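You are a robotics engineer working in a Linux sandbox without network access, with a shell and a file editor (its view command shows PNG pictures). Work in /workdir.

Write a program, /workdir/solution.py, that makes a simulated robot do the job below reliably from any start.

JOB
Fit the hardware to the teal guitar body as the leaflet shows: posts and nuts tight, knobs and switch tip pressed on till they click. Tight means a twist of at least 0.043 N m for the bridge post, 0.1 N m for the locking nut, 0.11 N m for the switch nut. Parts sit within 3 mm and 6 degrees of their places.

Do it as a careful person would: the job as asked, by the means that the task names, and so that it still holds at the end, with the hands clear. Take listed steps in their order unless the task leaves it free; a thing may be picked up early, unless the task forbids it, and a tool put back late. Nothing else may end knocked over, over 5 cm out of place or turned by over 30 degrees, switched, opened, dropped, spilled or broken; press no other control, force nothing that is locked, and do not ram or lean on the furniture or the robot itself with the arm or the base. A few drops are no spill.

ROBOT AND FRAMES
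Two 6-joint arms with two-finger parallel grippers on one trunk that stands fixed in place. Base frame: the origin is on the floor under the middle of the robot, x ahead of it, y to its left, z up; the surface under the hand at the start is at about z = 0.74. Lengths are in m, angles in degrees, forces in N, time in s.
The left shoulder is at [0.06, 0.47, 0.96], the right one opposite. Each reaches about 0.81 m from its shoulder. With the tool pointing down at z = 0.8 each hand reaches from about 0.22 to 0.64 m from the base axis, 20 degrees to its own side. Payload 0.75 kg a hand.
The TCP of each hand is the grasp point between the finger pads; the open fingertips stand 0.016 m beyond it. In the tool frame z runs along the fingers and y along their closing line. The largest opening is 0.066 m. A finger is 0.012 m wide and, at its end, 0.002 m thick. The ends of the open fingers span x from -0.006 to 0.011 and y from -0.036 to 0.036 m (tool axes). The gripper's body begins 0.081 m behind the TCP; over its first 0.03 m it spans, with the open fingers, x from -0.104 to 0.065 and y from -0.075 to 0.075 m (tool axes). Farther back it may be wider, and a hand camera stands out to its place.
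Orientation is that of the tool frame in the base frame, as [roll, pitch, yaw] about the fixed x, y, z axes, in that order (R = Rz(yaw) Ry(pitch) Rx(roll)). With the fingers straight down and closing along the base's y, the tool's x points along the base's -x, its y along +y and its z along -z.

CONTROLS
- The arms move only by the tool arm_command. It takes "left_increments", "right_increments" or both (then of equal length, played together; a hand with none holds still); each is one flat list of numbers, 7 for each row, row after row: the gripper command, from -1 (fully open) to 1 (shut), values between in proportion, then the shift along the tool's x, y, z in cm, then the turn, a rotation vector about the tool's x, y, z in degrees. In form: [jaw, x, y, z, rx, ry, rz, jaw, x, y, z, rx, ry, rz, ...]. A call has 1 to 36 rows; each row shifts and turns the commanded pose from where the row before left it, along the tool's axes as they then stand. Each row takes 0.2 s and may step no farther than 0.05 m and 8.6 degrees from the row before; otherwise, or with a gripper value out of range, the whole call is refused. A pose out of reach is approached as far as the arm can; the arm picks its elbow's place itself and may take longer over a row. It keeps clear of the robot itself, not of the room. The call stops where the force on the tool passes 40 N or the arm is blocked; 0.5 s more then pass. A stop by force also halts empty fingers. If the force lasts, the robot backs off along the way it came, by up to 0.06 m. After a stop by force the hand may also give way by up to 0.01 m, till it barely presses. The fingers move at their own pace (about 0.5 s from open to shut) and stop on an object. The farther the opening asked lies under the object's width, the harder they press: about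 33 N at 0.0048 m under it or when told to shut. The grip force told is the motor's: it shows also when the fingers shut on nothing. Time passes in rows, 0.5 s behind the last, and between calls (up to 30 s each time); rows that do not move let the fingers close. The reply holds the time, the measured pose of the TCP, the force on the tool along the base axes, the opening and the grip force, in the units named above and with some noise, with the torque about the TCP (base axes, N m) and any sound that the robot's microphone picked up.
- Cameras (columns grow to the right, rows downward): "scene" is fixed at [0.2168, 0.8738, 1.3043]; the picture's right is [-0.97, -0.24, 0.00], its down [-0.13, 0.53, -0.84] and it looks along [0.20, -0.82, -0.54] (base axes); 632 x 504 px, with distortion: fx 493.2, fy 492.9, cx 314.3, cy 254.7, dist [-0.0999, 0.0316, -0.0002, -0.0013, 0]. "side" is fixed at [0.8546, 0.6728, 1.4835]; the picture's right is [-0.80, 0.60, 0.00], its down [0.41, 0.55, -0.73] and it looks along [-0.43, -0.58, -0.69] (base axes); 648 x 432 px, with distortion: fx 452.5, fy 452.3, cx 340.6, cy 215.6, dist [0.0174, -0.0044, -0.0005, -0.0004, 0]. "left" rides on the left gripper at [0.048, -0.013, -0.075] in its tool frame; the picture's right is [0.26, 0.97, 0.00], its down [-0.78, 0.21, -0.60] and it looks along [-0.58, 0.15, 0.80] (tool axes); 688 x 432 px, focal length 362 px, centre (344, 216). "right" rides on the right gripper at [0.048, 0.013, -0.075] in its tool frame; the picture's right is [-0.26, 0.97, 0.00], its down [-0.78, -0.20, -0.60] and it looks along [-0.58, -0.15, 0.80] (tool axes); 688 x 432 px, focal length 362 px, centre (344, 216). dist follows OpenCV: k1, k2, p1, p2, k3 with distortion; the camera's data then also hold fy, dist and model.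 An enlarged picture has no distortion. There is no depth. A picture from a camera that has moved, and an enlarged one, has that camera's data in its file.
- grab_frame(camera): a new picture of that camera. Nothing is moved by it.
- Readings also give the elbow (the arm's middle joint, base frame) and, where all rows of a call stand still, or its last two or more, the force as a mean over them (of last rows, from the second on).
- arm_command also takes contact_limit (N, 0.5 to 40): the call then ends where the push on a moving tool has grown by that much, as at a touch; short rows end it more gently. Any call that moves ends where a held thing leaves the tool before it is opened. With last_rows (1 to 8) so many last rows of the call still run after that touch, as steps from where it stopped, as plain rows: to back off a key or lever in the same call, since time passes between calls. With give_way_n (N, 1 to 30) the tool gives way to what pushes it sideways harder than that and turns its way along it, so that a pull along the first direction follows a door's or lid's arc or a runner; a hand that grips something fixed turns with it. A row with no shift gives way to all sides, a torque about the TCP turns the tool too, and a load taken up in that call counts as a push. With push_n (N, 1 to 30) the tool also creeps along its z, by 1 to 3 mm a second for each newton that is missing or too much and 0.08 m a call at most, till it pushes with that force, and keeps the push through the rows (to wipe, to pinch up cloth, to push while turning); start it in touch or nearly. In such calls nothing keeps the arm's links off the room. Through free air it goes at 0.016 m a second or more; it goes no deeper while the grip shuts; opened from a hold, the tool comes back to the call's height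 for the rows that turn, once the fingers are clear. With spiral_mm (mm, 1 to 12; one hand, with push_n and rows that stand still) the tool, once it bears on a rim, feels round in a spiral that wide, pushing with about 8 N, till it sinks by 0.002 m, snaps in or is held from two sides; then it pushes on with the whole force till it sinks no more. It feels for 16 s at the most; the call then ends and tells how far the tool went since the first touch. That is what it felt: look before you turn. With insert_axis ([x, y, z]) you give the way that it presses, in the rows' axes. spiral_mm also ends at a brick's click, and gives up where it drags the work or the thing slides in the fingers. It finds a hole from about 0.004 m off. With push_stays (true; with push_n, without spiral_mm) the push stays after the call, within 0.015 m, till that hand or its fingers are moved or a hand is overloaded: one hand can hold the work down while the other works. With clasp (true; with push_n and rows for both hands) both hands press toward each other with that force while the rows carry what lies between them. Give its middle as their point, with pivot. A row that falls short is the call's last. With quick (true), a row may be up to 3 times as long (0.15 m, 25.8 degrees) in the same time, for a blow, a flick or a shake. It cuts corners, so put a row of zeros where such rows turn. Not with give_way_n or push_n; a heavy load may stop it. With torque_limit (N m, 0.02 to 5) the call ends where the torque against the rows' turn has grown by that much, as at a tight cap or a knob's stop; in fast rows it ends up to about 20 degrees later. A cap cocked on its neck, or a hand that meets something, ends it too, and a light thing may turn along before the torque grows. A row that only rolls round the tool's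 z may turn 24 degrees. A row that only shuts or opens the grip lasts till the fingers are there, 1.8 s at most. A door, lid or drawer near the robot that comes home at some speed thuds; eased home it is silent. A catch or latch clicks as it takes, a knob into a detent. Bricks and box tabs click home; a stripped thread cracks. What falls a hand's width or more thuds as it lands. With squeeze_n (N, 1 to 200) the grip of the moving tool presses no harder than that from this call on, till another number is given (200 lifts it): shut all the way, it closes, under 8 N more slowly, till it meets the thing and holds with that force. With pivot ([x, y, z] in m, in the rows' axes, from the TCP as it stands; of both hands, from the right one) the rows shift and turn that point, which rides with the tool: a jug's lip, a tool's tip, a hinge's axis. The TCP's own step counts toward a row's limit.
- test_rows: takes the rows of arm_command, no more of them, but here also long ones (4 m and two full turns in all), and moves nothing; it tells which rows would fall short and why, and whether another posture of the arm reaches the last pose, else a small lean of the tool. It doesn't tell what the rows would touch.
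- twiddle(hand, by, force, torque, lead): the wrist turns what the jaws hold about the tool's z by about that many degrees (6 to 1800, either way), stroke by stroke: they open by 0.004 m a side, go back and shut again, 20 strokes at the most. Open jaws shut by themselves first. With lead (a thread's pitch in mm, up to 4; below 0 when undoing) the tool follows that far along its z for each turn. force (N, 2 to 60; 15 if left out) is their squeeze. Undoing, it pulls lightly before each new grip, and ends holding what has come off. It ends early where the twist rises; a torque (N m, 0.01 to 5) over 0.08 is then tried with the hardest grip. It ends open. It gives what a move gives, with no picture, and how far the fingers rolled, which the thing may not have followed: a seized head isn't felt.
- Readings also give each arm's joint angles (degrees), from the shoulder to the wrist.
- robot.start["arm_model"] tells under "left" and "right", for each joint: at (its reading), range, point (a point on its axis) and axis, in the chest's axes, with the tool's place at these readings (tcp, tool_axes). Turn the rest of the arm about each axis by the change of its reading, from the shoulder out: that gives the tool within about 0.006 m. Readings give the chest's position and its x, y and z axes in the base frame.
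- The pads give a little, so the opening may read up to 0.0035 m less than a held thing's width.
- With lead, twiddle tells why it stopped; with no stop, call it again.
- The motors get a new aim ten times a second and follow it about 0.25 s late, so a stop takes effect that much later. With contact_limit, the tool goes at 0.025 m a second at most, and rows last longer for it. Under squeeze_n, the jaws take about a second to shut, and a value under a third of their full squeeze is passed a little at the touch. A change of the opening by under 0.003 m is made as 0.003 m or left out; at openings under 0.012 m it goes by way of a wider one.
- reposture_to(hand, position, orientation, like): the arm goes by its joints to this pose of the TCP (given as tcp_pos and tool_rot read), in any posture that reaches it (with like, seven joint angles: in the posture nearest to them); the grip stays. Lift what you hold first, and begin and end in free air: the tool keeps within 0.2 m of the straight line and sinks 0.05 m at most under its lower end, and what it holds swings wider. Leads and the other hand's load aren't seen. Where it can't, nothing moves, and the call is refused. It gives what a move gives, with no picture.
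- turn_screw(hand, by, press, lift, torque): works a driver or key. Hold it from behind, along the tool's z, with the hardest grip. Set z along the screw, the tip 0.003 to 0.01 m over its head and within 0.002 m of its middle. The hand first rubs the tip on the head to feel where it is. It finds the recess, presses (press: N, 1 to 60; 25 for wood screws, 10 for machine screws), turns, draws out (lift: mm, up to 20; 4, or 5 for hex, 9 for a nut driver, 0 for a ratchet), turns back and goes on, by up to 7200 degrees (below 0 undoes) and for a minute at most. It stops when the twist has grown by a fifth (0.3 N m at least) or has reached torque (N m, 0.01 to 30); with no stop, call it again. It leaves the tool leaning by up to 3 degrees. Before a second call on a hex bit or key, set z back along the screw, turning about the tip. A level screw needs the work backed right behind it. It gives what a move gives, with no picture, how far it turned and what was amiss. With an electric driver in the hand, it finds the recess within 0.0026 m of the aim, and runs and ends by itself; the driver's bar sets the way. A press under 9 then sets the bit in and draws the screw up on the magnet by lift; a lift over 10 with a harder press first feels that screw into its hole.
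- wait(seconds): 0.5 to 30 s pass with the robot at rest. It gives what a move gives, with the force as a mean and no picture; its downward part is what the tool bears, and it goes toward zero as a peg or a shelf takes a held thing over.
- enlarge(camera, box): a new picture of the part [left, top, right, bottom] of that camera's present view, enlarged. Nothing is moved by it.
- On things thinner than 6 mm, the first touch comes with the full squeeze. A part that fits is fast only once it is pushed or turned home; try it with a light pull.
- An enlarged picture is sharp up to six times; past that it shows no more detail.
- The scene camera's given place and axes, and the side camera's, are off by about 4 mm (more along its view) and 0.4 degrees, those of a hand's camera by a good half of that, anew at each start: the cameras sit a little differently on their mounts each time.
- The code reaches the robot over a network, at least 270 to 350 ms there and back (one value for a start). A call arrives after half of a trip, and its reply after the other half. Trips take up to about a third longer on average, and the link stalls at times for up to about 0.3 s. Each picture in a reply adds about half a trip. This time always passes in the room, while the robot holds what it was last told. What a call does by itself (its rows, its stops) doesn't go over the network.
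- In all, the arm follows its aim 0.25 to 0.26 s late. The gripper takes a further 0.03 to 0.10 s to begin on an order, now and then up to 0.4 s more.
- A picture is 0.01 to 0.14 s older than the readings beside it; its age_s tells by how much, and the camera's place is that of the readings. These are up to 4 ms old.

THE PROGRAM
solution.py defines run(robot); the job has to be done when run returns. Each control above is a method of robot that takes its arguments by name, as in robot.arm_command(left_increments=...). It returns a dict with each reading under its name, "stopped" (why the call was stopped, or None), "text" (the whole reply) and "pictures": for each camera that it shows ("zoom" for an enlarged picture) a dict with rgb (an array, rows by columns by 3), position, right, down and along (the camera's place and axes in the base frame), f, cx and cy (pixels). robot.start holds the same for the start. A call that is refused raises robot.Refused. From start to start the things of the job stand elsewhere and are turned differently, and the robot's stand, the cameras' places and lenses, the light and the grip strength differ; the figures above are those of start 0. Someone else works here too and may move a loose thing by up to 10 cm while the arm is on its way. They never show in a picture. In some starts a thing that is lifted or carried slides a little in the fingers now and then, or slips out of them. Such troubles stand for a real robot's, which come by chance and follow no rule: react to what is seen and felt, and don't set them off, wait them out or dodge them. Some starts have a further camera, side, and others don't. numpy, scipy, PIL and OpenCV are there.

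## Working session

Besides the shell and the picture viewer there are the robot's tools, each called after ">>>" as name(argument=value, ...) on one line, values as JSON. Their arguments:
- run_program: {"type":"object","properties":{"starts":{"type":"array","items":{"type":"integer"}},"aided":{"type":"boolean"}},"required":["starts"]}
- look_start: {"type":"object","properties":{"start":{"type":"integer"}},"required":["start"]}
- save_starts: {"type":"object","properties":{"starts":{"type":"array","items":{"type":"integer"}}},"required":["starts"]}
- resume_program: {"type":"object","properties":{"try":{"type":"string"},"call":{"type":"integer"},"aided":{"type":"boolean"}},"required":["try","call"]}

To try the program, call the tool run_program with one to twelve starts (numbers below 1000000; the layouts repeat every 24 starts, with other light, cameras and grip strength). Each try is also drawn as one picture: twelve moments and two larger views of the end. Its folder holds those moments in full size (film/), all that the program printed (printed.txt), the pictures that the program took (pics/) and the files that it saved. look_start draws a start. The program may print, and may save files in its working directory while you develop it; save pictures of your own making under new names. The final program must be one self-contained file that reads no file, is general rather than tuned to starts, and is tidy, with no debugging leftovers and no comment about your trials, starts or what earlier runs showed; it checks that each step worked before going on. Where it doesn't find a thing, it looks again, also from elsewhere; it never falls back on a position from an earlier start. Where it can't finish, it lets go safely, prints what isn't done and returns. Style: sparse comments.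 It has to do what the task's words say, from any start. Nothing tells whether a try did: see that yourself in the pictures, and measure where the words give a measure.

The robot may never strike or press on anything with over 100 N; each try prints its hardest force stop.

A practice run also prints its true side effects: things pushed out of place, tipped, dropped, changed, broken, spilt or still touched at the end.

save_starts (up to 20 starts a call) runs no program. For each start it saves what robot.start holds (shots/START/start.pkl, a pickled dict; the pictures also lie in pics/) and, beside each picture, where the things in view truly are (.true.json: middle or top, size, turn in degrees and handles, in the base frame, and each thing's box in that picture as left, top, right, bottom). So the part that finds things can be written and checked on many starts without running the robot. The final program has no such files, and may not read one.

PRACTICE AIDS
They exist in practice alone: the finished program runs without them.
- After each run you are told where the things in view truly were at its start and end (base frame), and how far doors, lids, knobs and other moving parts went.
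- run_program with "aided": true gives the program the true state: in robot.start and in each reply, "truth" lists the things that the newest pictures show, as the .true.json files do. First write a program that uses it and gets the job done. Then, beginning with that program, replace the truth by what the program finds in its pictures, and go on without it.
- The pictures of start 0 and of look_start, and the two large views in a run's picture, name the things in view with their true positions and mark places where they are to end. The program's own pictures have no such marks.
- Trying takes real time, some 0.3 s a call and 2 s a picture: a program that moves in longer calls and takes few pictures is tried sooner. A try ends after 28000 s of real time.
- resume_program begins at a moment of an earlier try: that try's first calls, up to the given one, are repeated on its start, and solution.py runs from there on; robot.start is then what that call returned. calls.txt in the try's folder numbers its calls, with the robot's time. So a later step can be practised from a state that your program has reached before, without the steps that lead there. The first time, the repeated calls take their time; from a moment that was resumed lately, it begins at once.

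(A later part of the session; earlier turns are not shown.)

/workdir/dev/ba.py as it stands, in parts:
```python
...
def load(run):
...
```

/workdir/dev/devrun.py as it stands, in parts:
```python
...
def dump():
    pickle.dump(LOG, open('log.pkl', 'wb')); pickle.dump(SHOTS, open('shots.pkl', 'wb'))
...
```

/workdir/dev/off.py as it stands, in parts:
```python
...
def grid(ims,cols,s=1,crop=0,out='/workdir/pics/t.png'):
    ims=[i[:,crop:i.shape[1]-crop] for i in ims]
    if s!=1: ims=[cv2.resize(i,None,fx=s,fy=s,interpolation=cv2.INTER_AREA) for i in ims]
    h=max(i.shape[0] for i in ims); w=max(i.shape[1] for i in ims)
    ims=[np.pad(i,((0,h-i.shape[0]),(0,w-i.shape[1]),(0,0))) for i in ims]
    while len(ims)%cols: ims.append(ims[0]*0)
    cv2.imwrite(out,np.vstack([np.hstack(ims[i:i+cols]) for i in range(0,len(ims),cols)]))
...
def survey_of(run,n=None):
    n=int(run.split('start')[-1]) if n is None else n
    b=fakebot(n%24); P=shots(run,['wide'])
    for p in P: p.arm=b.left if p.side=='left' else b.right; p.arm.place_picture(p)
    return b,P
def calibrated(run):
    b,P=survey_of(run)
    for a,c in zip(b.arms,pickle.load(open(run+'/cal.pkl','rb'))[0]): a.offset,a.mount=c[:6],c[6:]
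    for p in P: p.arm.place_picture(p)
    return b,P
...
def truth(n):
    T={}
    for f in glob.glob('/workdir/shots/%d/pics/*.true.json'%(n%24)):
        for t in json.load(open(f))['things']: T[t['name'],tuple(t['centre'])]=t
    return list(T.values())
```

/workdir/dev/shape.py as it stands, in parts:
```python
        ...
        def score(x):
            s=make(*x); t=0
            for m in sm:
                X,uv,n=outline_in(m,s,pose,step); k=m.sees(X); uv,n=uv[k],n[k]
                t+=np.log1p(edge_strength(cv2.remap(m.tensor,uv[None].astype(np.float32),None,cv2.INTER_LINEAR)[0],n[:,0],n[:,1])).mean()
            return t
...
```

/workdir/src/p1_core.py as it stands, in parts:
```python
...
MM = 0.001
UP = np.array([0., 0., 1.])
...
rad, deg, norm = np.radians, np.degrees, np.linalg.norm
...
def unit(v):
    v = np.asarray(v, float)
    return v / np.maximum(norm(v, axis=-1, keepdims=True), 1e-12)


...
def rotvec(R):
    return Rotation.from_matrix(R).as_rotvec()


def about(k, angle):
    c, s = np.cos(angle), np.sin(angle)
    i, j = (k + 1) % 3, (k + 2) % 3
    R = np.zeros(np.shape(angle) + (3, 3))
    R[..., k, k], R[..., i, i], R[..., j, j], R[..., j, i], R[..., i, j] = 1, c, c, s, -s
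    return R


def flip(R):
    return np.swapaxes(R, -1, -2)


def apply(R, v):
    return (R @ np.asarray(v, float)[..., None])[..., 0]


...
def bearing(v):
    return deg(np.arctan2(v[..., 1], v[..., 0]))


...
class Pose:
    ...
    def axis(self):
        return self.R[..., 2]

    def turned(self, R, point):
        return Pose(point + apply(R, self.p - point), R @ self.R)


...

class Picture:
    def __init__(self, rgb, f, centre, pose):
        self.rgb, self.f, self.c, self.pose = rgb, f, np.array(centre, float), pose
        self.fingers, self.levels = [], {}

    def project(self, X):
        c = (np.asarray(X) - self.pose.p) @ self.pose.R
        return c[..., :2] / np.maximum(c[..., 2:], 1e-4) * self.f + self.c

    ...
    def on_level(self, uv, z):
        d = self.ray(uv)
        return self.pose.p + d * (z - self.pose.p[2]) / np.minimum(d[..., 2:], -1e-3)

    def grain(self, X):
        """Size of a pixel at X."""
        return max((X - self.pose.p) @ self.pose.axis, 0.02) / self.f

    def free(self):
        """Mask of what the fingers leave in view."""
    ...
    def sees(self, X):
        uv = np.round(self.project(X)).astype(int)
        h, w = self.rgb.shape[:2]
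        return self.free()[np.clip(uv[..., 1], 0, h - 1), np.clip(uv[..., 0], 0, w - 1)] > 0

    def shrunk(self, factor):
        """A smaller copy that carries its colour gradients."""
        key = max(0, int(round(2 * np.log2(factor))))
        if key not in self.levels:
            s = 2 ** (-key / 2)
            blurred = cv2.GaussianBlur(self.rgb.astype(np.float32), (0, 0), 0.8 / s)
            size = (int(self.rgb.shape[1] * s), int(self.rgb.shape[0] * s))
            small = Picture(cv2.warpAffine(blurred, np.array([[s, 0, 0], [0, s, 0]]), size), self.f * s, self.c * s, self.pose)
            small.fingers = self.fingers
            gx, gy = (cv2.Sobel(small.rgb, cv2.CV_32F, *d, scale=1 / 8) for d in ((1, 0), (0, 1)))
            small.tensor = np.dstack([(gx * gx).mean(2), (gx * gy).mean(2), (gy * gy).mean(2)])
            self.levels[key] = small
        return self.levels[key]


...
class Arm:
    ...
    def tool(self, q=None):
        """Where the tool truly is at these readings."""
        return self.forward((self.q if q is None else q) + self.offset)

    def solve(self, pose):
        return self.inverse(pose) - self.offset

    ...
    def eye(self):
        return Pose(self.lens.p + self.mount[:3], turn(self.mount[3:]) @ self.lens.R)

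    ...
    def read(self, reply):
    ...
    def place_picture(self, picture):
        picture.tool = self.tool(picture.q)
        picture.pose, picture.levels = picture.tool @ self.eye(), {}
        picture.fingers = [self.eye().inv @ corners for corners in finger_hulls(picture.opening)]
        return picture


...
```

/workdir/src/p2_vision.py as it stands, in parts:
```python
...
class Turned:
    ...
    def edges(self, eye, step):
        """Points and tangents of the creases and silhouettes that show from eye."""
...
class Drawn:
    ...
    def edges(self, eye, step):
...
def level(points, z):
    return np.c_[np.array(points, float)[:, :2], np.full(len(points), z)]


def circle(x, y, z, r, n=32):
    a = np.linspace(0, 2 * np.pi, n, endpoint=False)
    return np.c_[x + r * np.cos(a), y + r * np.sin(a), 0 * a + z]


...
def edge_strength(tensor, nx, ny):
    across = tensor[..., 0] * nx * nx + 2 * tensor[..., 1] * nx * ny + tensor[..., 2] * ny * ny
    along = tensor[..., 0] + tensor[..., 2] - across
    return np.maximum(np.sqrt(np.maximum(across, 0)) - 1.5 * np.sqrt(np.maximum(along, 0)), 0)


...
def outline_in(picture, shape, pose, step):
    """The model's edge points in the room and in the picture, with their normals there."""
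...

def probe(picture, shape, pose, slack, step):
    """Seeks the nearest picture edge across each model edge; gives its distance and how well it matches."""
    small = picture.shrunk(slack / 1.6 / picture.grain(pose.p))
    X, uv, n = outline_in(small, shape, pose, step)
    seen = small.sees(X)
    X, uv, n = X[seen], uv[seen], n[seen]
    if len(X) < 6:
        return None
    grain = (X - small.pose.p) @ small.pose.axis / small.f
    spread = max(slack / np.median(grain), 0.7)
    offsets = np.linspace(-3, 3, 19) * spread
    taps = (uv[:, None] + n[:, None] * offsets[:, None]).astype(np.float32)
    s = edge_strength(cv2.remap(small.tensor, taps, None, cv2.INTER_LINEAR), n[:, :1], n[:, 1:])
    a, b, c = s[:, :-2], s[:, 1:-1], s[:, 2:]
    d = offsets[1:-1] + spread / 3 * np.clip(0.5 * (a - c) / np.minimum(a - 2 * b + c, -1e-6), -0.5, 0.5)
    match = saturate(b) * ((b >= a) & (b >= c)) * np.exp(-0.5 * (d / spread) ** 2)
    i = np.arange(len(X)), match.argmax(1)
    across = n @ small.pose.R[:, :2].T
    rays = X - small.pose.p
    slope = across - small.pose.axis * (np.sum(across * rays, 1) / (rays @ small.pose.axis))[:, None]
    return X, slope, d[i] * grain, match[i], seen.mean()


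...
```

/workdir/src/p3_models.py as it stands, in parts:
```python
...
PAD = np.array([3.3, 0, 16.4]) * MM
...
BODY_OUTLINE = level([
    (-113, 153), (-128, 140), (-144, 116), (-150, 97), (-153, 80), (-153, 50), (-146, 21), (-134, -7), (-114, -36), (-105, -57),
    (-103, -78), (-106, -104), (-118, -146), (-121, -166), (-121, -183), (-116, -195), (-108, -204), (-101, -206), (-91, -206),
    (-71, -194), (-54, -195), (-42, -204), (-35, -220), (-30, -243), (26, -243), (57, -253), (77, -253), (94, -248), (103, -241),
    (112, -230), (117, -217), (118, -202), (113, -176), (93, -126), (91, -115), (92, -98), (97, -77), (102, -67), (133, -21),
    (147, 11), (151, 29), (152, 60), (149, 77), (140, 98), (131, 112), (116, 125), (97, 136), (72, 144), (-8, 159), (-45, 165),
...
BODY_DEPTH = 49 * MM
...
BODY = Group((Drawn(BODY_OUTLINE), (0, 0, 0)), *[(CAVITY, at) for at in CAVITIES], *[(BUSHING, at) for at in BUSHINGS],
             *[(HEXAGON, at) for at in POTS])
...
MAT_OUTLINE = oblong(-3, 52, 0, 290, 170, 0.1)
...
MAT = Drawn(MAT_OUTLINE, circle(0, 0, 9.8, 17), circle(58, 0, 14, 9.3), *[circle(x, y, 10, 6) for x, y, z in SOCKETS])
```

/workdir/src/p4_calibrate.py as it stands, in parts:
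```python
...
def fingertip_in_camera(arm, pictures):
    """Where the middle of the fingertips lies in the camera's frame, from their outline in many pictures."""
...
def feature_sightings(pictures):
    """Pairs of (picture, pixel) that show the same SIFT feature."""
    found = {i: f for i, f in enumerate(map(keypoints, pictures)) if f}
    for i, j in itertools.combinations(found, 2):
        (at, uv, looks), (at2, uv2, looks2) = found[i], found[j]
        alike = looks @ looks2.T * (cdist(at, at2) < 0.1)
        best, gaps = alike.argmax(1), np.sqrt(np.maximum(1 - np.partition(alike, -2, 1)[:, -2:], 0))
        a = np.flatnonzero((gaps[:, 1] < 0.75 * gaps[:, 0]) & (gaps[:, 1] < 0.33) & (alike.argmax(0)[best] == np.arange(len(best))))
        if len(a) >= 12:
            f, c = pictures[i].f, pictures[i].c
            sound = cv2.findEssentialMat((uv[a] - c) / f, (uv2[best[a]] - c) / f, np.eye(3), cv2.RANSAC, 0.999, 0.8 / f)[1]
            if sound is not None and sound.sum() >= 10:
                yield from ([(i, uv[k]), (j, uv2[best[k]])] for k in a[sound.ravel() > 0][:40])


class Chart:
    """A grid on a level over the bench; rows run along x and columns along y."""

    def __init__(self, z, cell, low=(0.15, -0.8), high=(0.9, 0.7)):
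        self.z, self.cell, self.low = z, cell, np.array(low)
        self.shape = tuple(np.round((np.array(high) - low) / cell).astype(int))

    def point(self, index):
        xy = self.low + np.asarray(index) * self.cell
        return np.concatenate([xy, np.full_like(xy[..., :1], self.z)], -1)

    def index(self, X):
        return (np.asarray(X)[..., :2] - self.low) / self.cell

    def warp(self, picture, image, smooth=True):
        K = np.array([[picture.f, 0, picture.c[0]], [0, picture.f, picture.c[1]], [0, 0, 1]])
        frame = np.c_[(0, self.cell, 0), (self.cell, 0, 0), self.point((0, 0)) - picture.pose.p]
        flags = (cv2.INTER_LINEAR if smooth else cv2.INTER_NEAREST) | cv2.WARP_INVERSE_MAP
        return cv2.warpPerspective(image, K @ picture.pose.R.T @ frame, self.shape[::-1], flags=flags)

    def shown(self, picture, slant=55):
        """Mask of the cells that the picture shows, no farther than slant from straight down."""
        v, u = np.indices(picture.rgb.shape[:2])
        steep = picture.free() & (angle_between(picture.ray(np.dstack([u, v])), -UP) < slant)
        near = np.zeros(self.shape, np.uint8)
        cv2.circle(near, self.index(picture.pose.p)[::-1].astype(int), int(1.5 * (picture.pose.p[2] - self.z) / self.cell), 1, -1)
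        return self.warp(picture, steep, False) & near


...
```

View /workdir/pics/t2.png

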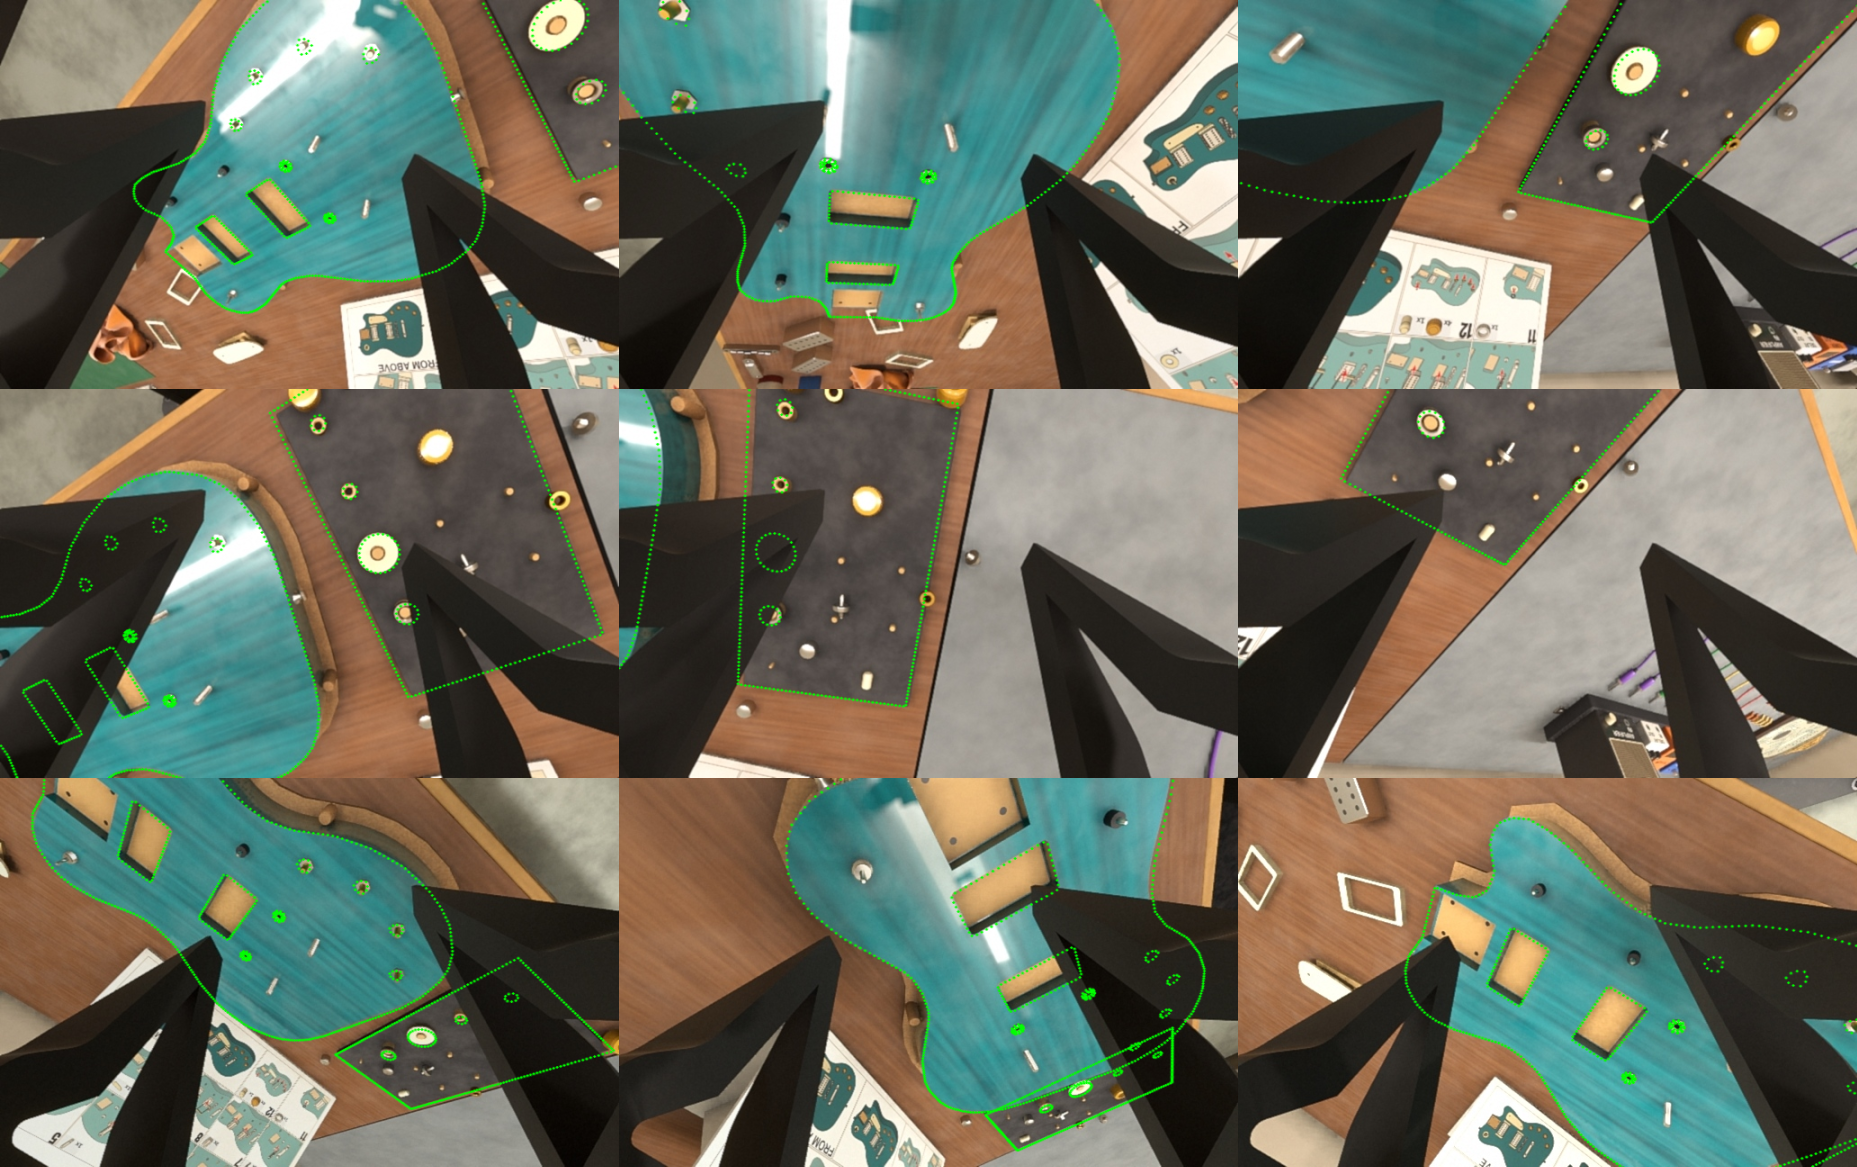

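```bash
cd /workdir; python - <<'E'
s=open('src/p4_calibrate.py').read()
s=s[:s.index('class Chart')]+'''LEEWAY = np.r_[rad([0.5, 0.7, 0.7, 2.5, 2.5, 2.5]), [3 * MM] * 3, rad([0.3] * 3)]


def settings(arms):
    return np.concatenate([np.r_[arm.offset, arm.mount] / LEEWAY for arm in arms])


def eyes(arms, pictures, x):
    """Gives the arms the settings x; returns the cameras' poses for these pictures."""
    poses = Pose(np.zeros((len(pictures), 3)), np.zeros((len(pictures), 3, 3)))
    for arm, values in zip(arms, x.reshape(-1, 12) * LEEWAY):
        arm.offset, arm.mount = values[:6], values[6:]
        own = np.array([p.arm is arm for p in pictures])
        found = arm.tool(np.array([p.q for p in pictures])[own]) @ arm.eye()
        poses.p[own], poses.R[own] = found.p, found.R
    return poses


def calibrate_roughly(arms, pictures):
    """Fits joint offsets and camera mounts so that the rays to each feature meet; returns how well they are known."""
    tips = [fingertip_in_camera(arm, [p for p in pictures if p.arm is arm]) for arm in arms]
    source, uv = (np.array(a).swapaxes(0, 1) for a in zip(*feature_sightings(pictures)))
    rays = unit(np.dstack([(uv - pictures[0].c) / pictures[0].f, np.ones(source.shape)]))

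    def misses(x):
        poses = eyes(arms, pictures, x)
        (a, b), (d, e) = poses.p[source], apply(poses.R[source], rays)
        gap = np.sum(np.cross(unit(b - a), d) * e, 1) / norm(np.cross(unit(b - a), d), axis=1)
        fingers = [(arm.eye().inv @ PAD - tip) / (0.15 * MM) * (match > 0.5) for arm, (tip, match) in zip(arms, tips)]
        return gap * pictures[0].f, np.r_[x, np.ravel(fingers)]

    def residual(x):
        gap, prior = misses(x)
        return np.r_[gap * trust / 3, prior]

    x = settings(arms)
    for leeway in (30, 15, 8, 4, 2, 1.5, 1, 1):
        trust = 1 / (1 + (misses(x)[0] / leeway) ** 2) ** 0.75
        r = residual(x)
        J = np.array([residual(x + 1e-3 * way) - r for way in np.eye(len(x))]).T / 1e-3
        x = x - np.linalg.lstsq(J, r, rcond=None)[0]
    eyes(arms, pictures, x)
    for picture in pictures:
        picture.arm.place_picture(picture)
    return x, J.T @ J


def calibrate_on(arms, pictures, things, prior, slacks):
    """Refines the calibration together with the level poses of known things, by their edges; returns those poses.

    The things keep their heights relative to each other."""
    x0, knowledge = prior
    x, poses, n = settings(arms), [pose for shape, pose in things], len(x0)
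    for slack in slacks:
        moved = [eyes(arms, pictures, x + 1e-4 * way) for way in np.eye(n)]
        here = eyes(arms, pictures, x)
        sway = np.stack([np.c_[m.p - here.p, rotvec(m.R @ flip(here.R))] for m in moved], -1) / 1e-4
        blocks = []
        for picture, J in zip(pictures, sway):
            picture.arm.place_picture(picture)
            for k, ((shape, _), pose) in enumerate(zip(things, poses)):
                fine = slack * picture.grain(picture.pose.p + picture.pose.axis * 0.25) ** 0.5 / MM ** 0.5
                found = probe(picture, shape, pose, fine * MM, 1.5 * MM, 0.4)
                if found:
                    X, slope, d, match, _ = found
                    A = np.zeros((len(d), n + 1 + 3 * len(things)))
                    A[:, :n], A[:, n] = -np.c_[slope, np.cross(X - picture.pose.p, slope)] @ J, slope[:, 2] * 0.01
                    A[:, n + 1 + 3 * k:n + 4 + 3 * k] = np.c_[slope[:, :2] * 0.01, np.cross(X - pose.p, slope)[:, 2] * 0.05]
                    blocks.append((A / (fine * MM), d / (fine * MM), match / (4 + len(d) / 10)))
        A, d, match = map(np.concatenate, zip(*blocks))
        H, dx = np.eye(A.shape[1]), np.zeros(A.shape[1])
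        H[:n, :n] = knowledge
        for _ in range(5):
            w = match / (1 + ((d - A @ dx) / 0.6) ** 2)
            dx = np.linalg.solve(A.T * w @ A + H, A.T @ (w * d) - H[:, :n] @ (x - x0))
        x = x + dx[:n]
        poses = [pose.turned(about(2, 0.05 * yaw), pose.p) + 0.01 * np.array([u, v, dx[n]])
                 for pose, (u, v, yaw) in zip(poses, dx[n + 1:].reshape(-1, 3))]
    eyes(arms, pictures, x)
    for picture in pictures:
        picture.arm.place_picture(picture)
    return poses
'''
s=s.replace('yield from ([(i, uv[k]), (j, uv2[best[k]])] for k in','yield from (((i, j), (uv[k], uv2[best[k]])) for k in').replace('Pairs of (picture, pixel) that show the same SIFT feature.','Pairs of pictures with the pixels that show the same feature.')
open('src/p4_calibrate.py','w').write(s)
s=open('src/p2_vision.py').read()
s=s.replace('''def probe(picture, shape, pose, slack, step):
    """Seeks the nearest picture edge across each model edge; gives its distance and how well it matches."""
    small = picture.shrunk(slack / 1.6 / picture.grain(pose.p))
    X, uv, n = outline_in(small, shape, pose, step)
    seen = small.sees(X)
    X, uv, n = X[seen], uv[seen], n[seen]
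    if len(X) < 6:
        return None
''','''def probe(picture, shape, pose, slack, step, within=1.):
    """Seeks the nearest picture edge across each model edge; gives its distance and how well it matches."""
    small = picture.shrunk(slack / 1.6 / picture.grain(pose.p))
    X, uv, n = outline_in(small, shape, pose, step)
    seen = small.sees(X) & (norm(X - picture.pose.p, axis=1) < within)
    X, uv, n = X[seen], uv[seen], n[seen]
    if len(X) < 6:
        return None
''')
open('src/p2_vision.py','w').write(s)
open('src/p5_world.py','w').write('''

# ---------------------------------------------------------------- plan views

class Chart:
    """A grid on a level over the bench; rows run along x and columns along y."""

    def __init__(self, z, cell, low=(0.15, -0.8), high=(0.9, 0.7)):
        self.z, self.cell, self.low = z, cell, np.array(low)
        self.shape = tuple(np.round((np.array(high) - low) / cell).astype(int))

    def point(self, index):
        xy = self.low + np.asarray(index) * self.cell
        return np.concatenate([xy, np.full_like(xy[..., :1], self.z)], -1)

    def index(self, X):
        cells = np.round((np.asarray(X)[..., :2] - self.low) / self.cell).astype(int)
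        return np.clip(cells[..., 0], 0, self.shape[0] - 1), np.clip(cells[..., 1], 0, self.shape[1] - 1)

    def inside(self, curve, margin=0.):
        corners = [np.stack(self.index(curve)[::-1], 1).astype(np.int32)]
        mask = cv2.fillPoly(np.zeros(self.shape, np.uint8), corners, 1)
        return cv2.polylines(mask, corners, True, int(margin >= 0), 1 + int(2 * abs(margin) / self.cell)) > 0

    def warp(self, picture, image):
        K = np.array([[picture.f, 0, picture.c[0]], [0, picture.f, picture.c[1]], [0, 0, 1]])
        frame = np.c_[(0, self.cell, 0), (self.cell, 0, 0), self.point((0, 0)) - picture.pose.p]
        return cv2.warpPerspective(image, K @ picture.pose.R.T @ frame, self.shape[::-1], flags=cv2.INTER_LINEAR | cv2.WARP_INVERSE_MAP)

    def steepness(self, picture):
        """For each cell the cosine of the angle that the picture sees it under, or 0."""
        x, y = (self.low[k] + np.arange(self.shape[k], dtype=np.float32) * self.cell - picture.pose.p[k] for k in (0, 1))
        x, y, z = x[:, None], y[None], self.z - picture.pose.p[2]
        ahead = x * picture.pose.axis[0] + y * picture.pose.axis[1] + z * picture.pose.axis[2] > 0
        return np.float32(max(-z, 0) / np.sqrt(x * x + y * y + z * z) * ahead * (self.warp(picture, picture.free() * 255) > 250))

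    def gather(self, pictures):
        """Sums up the edges that the pictures show on this level."""
        total, weights = np.zeros((*self.shape, 3), np.float32), np.full(self.shape, 0.01, np.float32)
        for picture in pictures:
            weight = cv2.erode(self.steepness(picture), np.ones((5, 5))) ** 6
            if weight.max() > 0.01:
                small = picture.shrunk(self.cell / 1.5 / MM)
                tensor = gradients(cv2.GaussianBlur(self.warp(small, small.rgb), (0, 0), 0.5))
                total += tensor * (weight / (tensor[..., 0] + tensor[..., 2] + 30))[..., None]
                weights += weight
        self.tensor = total / weights[..., None]
        return self

    def seek(self, shape, z, count, turns=1):
        """The best level poses for a shape with that many equal turns, from the gathered edges."""
        points, tangents = shape.edges(UP, 2.5 * self.cell)
        reach = int(norm(points, axis=1).max() / self.cell) + 2
        maps = [edge_strength(self.tensor, np.cos(a), np.sin(a)) for a in np.arange(12) * np.pi / 12]
        clutter = cv2.blur(np.mean(maps, 0).astype(np.float32), (9, 9))
        maps = [np.pad(np.float32(m - clutter), reach) for m in maps]
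        best, yaws = np.zeros((2, *self.shape), np.float32)
        for yaw in np.arange(0, 2 * np.pi / turns, 1.6 / reach):
            total, R = np.zeros(self.shape, np.float32), about(2, yaw)
            kinds = np.round(-bearing(tangents @ R.T) / 15).astype(int) % 12
            for k, (i, j, _) in zip(kinds, np.round(points @ R.T / self.cell).astype(int) + reach):
                total += maps[k][i:i + self.shape[0], j:j + self.shape[1]]
            yaws[total > best] = yaw
            best = np.maximum(best, total)
        return [Pose((*self.point(at)[:2], z), about(2, yaws[at])) for at in peaks(best, reach // 3)[:count]]


def peaks(score, radius, least=0.):
    found = np.argwhere((score >= cv2.dilate(score, disc(radius))) & (score > least))
    return sorted(map(tuple, found), key=lambda at: -score[at])


def disc(radius):
    return cv2.getStructuringElement(cv2.MORPH_ELLIPSE, (2 * int(radius) + 1,) * 2)


def best_views(pictures, X, count):
    shown = [p for p in pictures if p.sees(X)]
    return sorted(shown, key=lambda p: norm(p.pose.p - X) + norm((p.pose.p - X)[:2]))[:count]
''')
s=open('src/p1_core.py').read()
s=s.replace('''            gx, gy = (cv2.Sobel(small.rgb, cv2.CV_32F, *d, scale=1 / 8) for d in ((1, 0), (0, 1)))
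            small.tensor = np.dstack([(gx * gx).mean(2), (gx * gy).mean(2), (gy * gy).mean(2)])
''','''            small.tensor = gradients(small.rgb)
''').replace('''class Picture:''','''def gradients(rgb):
    gx, gy = (cv2.Sobel(rgb, cv2.CV_32F, *d, scale=1 / 8) for d in ((1, 0), (0, 1)))
    return np.dstack([cv2.transform(a * b, np.full((1, 3), 1 / 3)) for a, b in ((gx, gx), (gx, gy), (gy, gy))])


class Picture:''')
open('src/p1_core.py','w').write(s)
E
cat > /tmp/a.py <<'E'
exec(open('/workdir/dev/off.py').read())
for n in map(int,sys.argv[1:]):
    run='runs/013_start%d'%n
    b,P=survey_of(run); t=time.time()
    prior=calibrate_roughly(b.arms,P); t1=time.time()
    G=Chart(.789,.004).gather(P).seek(BODY,.789,1)[0]
    M=Chart(.75,.003).gather(P).seek(MAT,.75,1)[0]; t2=time.time()
    w=[np.array(t['centre']) for t in truth(n) if 'washer' in t['name']][0]*[1,1,0]
    print(n,'seek',(G.p-w)*1e3,bearing(G.R[:,0]),(M.p-w)*1e3,bearing(M.R[:,0]))
    x0=prior[0]
    G,M=calibrate_on(b.arms,P,[(BODY,G),(MAT,M)],prior,(5,4,3,2,1.5,1,.7,.5,.5)); t3=time.time()
    print('  ',(G.p-w)*1e3,'%.2f'%bearing(G.R[:,0]),(M.p-w)*1e3,'%.2f'%bearing(M.R[:,0]),'t %.0f %.0f %.0f'%(t1-t,t2-t1,t3-t2))
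    for a,x in zip(b.arms,x0.reshape(2,12)*LEEWAY): print('   ',deg(x[:6]),x[6:9]*1e3,deg(x[9:]),'->',deg(a.offset),a.mount[:3]*1e3,deg(a.mount[3:]))
    pickle.dump(([np.r_[a.offset,a.mount] for a in b.arms],(G.p,G.R),(M.p,M.R),prior),open(run+'/cal.pkl','wb'))
E
export OMP_NUM_THREADS=1; python /tmp/a.py 18 4 0 > /tmp/o1 2>&1 & python /tmp/a.py 1 5 8; wait; cat /tmp/o1
```

```text
1 seek [   9. -234.  789.] 0.0 [  4.   8. 750.] 1.328597762917212
   [  10.27 -233.78  787.26] 0.84 [  4.55   8.71 748.26] 0.74 t 8 5 6
    [-0.48  0.28 -0.32 -0.66  0.43 -4.01] [-2.84  2.05  2.59] [0.16 0.1  0.06] -> [-0.48  0.32 -0.28 -0.69  0.37 -4.04] [-2.9   2.16  2.48] [0.25 0.17 0.07]
    [-1.08  0.21 -0.86  4.38 -0.73 -0.41] [ 2.95  1.66 -0.74] [ 0.    0.21 -0.01] -> [-1.12  0.29 -0.84  4.38 -0.8  -0.41] [ 2.88  1.63 -0.77] [-0.01  0.25 -0.01]
5 seek [   5. -244.  789.] -0.04769202203447962 [  7.  -5. 750.] 0.0
   [   7.73 -246.38  786.89] -0.59 [  7.57  -2.87 747.89] -0.76 t 6 4 4
    [-0.29  0.28 -0.39  2.92 -1.39 -0.59] [ 1.38 -0.62  0.45] [-0.06 -0.02  0.01] -> [-0.27  0.39 -0.57  2.95 -1.28 -0.58] [ 1.42 -0.66  0.41] [-0.1  -0.01  0.01]
    [ 0.75  0.31  0.15 -4.69  0.57 -2.25] [-2.73 -0.19  0.69] [-0.01 -0.05 -0.04] -> [ 0.76  0.36  0.1  -4.67  0.6  -2.26] [-2.7  -0.19  0.69] [-0.01 -0.06 -0.04]
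8 seek [   3. -240.  789.] 0.0 [  0.  -2. 750.] 0.0
   [   1.94 -240.76  788.78] -0.32 [  1.64   0.88 749.78] -0.25 t 4 4 4
    [-0.04  0.01 -0.15  1.52  0.27  0.69] [-2.44  0.13 -1.19] [-0.23  0.04 -0.  ] -> [-0.11  0.   -0.04  1.45  0.17  0.67] [-2.54  0.18 -1.31] [-0.17  0.14  0.01]
    [-1.59 -0.17  0.13  2.72  3.15 -1.2 ] [ 0.26 -0.84 -1.56] [-0.06 -0.01 -0.01] -> [-1.6  -0.05  0.05  2.71  3.06 -1.2 ] [ 0.2  -0.88 -1.61] [-0.08  0.04 -0.01]
18 seek [   1. -238.  789.] -0.04769202203447962 [  1.  -0. 750.] 0.0
   [   5.68 -239.43  784.75] 0.02 [  2.16   4.09 745.75] -0.13 t 11 4 5
    [ 0.06  0.28 -0.02  0.04 -0.1  -2.83] [ 1.78 -1.01  0.73] [-0.08 -0.07  0.04] -> [-0.01  0.36  0.01  0.03 -0.14 -2.85] [ 1.76 -0.98  0.66] [-0.05 -0.    0.05]
    [ 0.45  0.27 -0.01 -1.59  0.55  0.19] [ 5.29  0.84 -1.99] [-0.01 -0.06  0.01] -> [ 0.46  0.37  0.02 -1.62  0.34  0.22] [ 5.12  0.72 -2.12] [-0.08  0.05  0.01]
4 seek [  11. -244.  789.] 0.0 [  9.  -2. 750.] 0.0
   [   9.66 -243.94  787.26] -0.14 [  9.23  -1.16 748.26] -0.51 t 7 4 4
    [-0.65  0.15 -0.29  3.42 -1.67 -2.32] [-0.5  -0.95  2.11] [-0.05  0.39  0.05] -> [-0.69  0.26 -0.37  3.36 -1.55 -2.31] [-0.36 -0.91  2.09] [-0.01  0.34  0.06]
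    [-0.16 -0.05  0.3  -1.66  0.02  0.18] [-2.52 -2.26  1.54] [-0.3   0.21  0.01] -> [-0.14  0.08  0.27 -1.67 -0.09  0.18] [-2.56 -2.31  1.49] [-0.34  0.26  0.01]
0 seek [   9. -242.  789.] -0.04769202203447962 [ 10.  -1. 750.] 0.0
   [  10.42 -242.34  789.26] -0.41 [  9.61   0.35 750.26] -0.49 t 6 4 4
    [ 0.69 -0.   -0.47 -0.74 -1.26 -3.34] [-3.63  0.53  2.85] [ 0.18 -0.03  0.06] -> [ 0.7   0.09 -0.52 -0.74 -1.26 -3.32] [-3.64  0.58  2.8 ] [0.21 0.   0.06]
    [-1.28 -0.15 -0.31  1.82  1.8  -0.79] [ 2.24 -0.33  4.45] [ 0.12  0.12 -0.01] -> [-1.3  -0.06 -0.31  1.82  1.74 -0.81] [ 2.2  -0.38  4.43] [ 0.1   0.15 -0.  ]
```

```bash
cd /workdir; export OMP_NUM_THREADS=1; python /tmp/a.py 9 13 15 > /tmp/o1 2>&1 & python /tmp/a.py 17 21 23 | grep -v '^    '; wait; grep -v '^    ' /tmp/o1
cat >> src/p5_world.py <<'E'


# ---------------------------------------------------------------- the room

def tint(rgb):
    """Two hue coordinates and the brightness, all logarithmic."""
    logs = np.log(cv2.blur(rgb, (3, 3)) + np.float32(8))
    return cv2.transform(logs, np.array([[1, -1, 0], [0, 1, -1], [0.33, 0.33, 0.33]]))


def bare_masks(pictures, body, mat):
    """For each picture of one camera, the pixels that show bare bench, body or mat."""
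    chart, table = Chart(0, 4 * MM), body.p[2] - BODY_DEPTH
    v, u = np.indices(pictures[0].rgb.shape[:2])[:, ::2, ::2]
    outline = body @ (BODY_OUTLINE * MM)
    rim = chart.inside(outline, 0.06) & ~chart.inside(outline, 0.03)
    found = []
    for picture in pictures:
        ground, top = (picture.on_level(np.dstack([u, v]), z) for z in (table, body.p[2]))
        free, local = picture.free()[::2, ::2] > 0, (ground - mat.p) @ mat.R
        known = chart.inside(outline)[chart.index(top)] | chart.inside(mat @ (MAT_OUTLINE * MM), 0.008)[chart.index(ground)]
        beside = free & (local[..., 1] > 0.14) & (abs(local[..., 0]) < 0.4)
        found.append((tint(picture.rgb)[::2, ::2], free, known, free & ~known & rim[chart.index(ground)], beside,
                      beside & (local[..., 1] < 0.3) & (abs(local[..., 0]) < 0.15)))
    wood, grey = (np.median(np.vstack([f[0][f[k]] for f in found] + [[(0, 0, 0)]]), 0) for k in (3, 5))
    for colour, free, known, _, beside, _ in found:
        like = [(norm((colour - c)[..., :2], axis=2) < leeway) & (abs(colour[..., 2] - c[2] + 0.25) < 0.65)
                for c, leeway in ((wood, 0.12), (grey, 0.07))]
        mask = np.uint8(free & (known | like[0] | like[1] & beside)) * 255
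        mask = cv2.morphologyEx(cv2.morphologyEx(mask, cv2.MORPH_OPEN, disc(2)), cv2.MORPH_CLOSE, disc(2))
        yield cv2.resize(mask, pictures[0].rgb.shape[1::-1])


def carve(pictures, body, mat):
    """Heights of whatever stands about: a place is clear from where the bench can be seen through it."""
    table = body.p[2] - BODY_DEPTH
    groups = [[p for p in pictures if p.arm is arm] for arm in dict.fromkeys(p.arm for p in pictures)]
    masks = [pair for group in groups for pair in zip(group, bare_masks(group, body, mat))]
    chart = Chart(0, 4 * MM)
    heights = np.full(chart.shape, 1.1, np.float32)
    for chart.z in table + np.array([220, 190, 160, 135, 115, 100, 85, 70, 55, 40, 28, 16, 0]) * MM:
        votes = sum((chart.warp(p, mask) > 200) * (chart.steepness(p) > 0.35) for p, mask in masks)
        heights[votes >= 2] = chart.z
    bare = cv2.morphologyEx(np.uint8(heights < table + MM), cv2.MORPH_OPEN, disc(4))
    rows = bare.argmax(0)[bare.any(0)]
    front = int(np.percentile(rows, 30))
    heights[:front + 3] = table
    return cv2.morphologyEx(heights, cv2.MORPH_OPEN, disc(4)), chart.point((front, 0))[0]
E
cat >> dev/off.py <<'E'
def known(n):
    run='runs/013_start%d'%n; b,P=calibrated(run); c=pickle.load(open(run+'/cal.pkl','rb')); return b,P,Pose(*c[1]),Pose(*c[2])
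E
cat > /tmp/b.py <<'E'
exec(open('/workdir/dev/off.py').read())
ims=[]
for n in (0,1,4,5,9,15,18,21):
    b,P,G,M=known(n); t=time.time()
    H,front=carve(P,G,M); t1=time.time(); 
    ch=Chart(M.p[2]+.002,.0015).gather(P); T=cv2.GaussianBlur(ch.tensor,(0,0),4)
    blob=(T[...,0]+T[...,2])/2-np.sqrt(((T[...,0]-T[...,2])/2)**2+T[...,1]**2)
    print(n,front-M.p[0],t1-t,time.time()-t1)
    im=cv2.applyColorMap(np.uint8(np.clip((cv2.resize(H,blob.shape[::-1],interpolation=0)-G.p[2]+.049)/.25,0,1)*255),cv2.COLORMAP_JET)//2
    im=cv2.add(im,np.uint8(np.clip(blob*1200,0,255))[...,None].repeat(3,2))
    w=[np.array(t['centre']) for t in truth(n) if 'washer' in t['name']][0]; v=[]
    for t in truth(n):
        i=ch.index(np.array(t['centre'])+M.p-w); cv2.circle(im,(int(i[1]),int(i[0])),13,(0,255,0))
        if max(t['size'])<.03: v.append(blob[i[0]-6:i[0]+7,i[1]-6:i[1]+7].max())
    print('   ',np.sort(v))
    ims.append(im[::-1,::-1])
grid(ims,2,.95)
E
python /tmp/b.py
```

```text
17 seek [   1. -236.  789.] -0.04769202203447962 [ -2.   3. 750.] 0.0
   [   3.59 -237.81  785.13] 0.17 [ -0.79   4.1  746.13] 0.24 t 8 5 5
21 seek [   3. -238.  789.] 0.0 [  0.   3. 750.] 0.0
   [   4.71 -235.56  788.13] 0.25 [ -0.64   6.64 749.13] 0.54 t 5 4 5
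23 seek [   5. -240.  789.] 0.0 [  1.  -0. 750.] 0.0
   [   4.96 -240.73  787.63] 0.07 [  2.2    1.34 748.63] -0.20 t 5 5 5
9 seek [   5. -236.  789.] 0.0 [  1.   6. 750.] 1.328597762917212
   [   4.21 -236.87  788.03] 0.52 [ -0.06   5.78 749.03] 0.32 t 6 4 5
13 seek [   9. -238.  789.] 0.0 [  4.   2. 750.] 0.0
   [   9.14 -238.19  788.64] 0.37 [  4.31   4.46 749.64] 0.35 t 7 4 5
15 seek [   1. -238.  789.] -0.04769202203447962 [ -2.   3. 750.] 0.0
   [   5.27 -236.63  782.86] 0.65 [ -0.95   6.46 743.86] 0.56 t 6 4 5
0 -0.19260976050343248 1.5716419219970703 1.4097411632537842
    [0.21 0.29 0.31 0.31 0.32 0.32 0.34 0.37]
1 -0.18354893271763761 1.6781203746795654 1.2207887172698975
    [0.24 0.26 0.28 0.3  0.32 0.33 0.36 0.38]
4 -0.19023006726513547 1.5087108612060547 1.2786948680877686
    [0.21 0.27 0.29 0.3  0.32 0.33 0.33 0.34]
5 -0.1945735573270529 1.466505765914917 1.2950494289398193
    [0.27 0.29 0.3  0.3  0.34 0.35 0.36 0.37]
9 -0.18694227859887808 1.3735215663909912 1.195314884185791
    [0.24 0.26 0.26 0.27 0.28 0.31 0.33 0.35]
15 -0.1860511630123372 1.359238862991333 1.2210891246795654
    [0.27 0.29 0.31 0.32 0.32 0.33 0.35 0.36]
18 -0.18916174421067178 1.3887908458709717 1.2729759216308594
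    [0.31 0.32 0.32 0.33 0.35 0.36 0.37 0.38]
21 -0.18436157005102738 1.398468255996704 1.2823753356933594
    [0.28 0.29 0.32 0.32 0.32 0.34 0.36 0.36]
```

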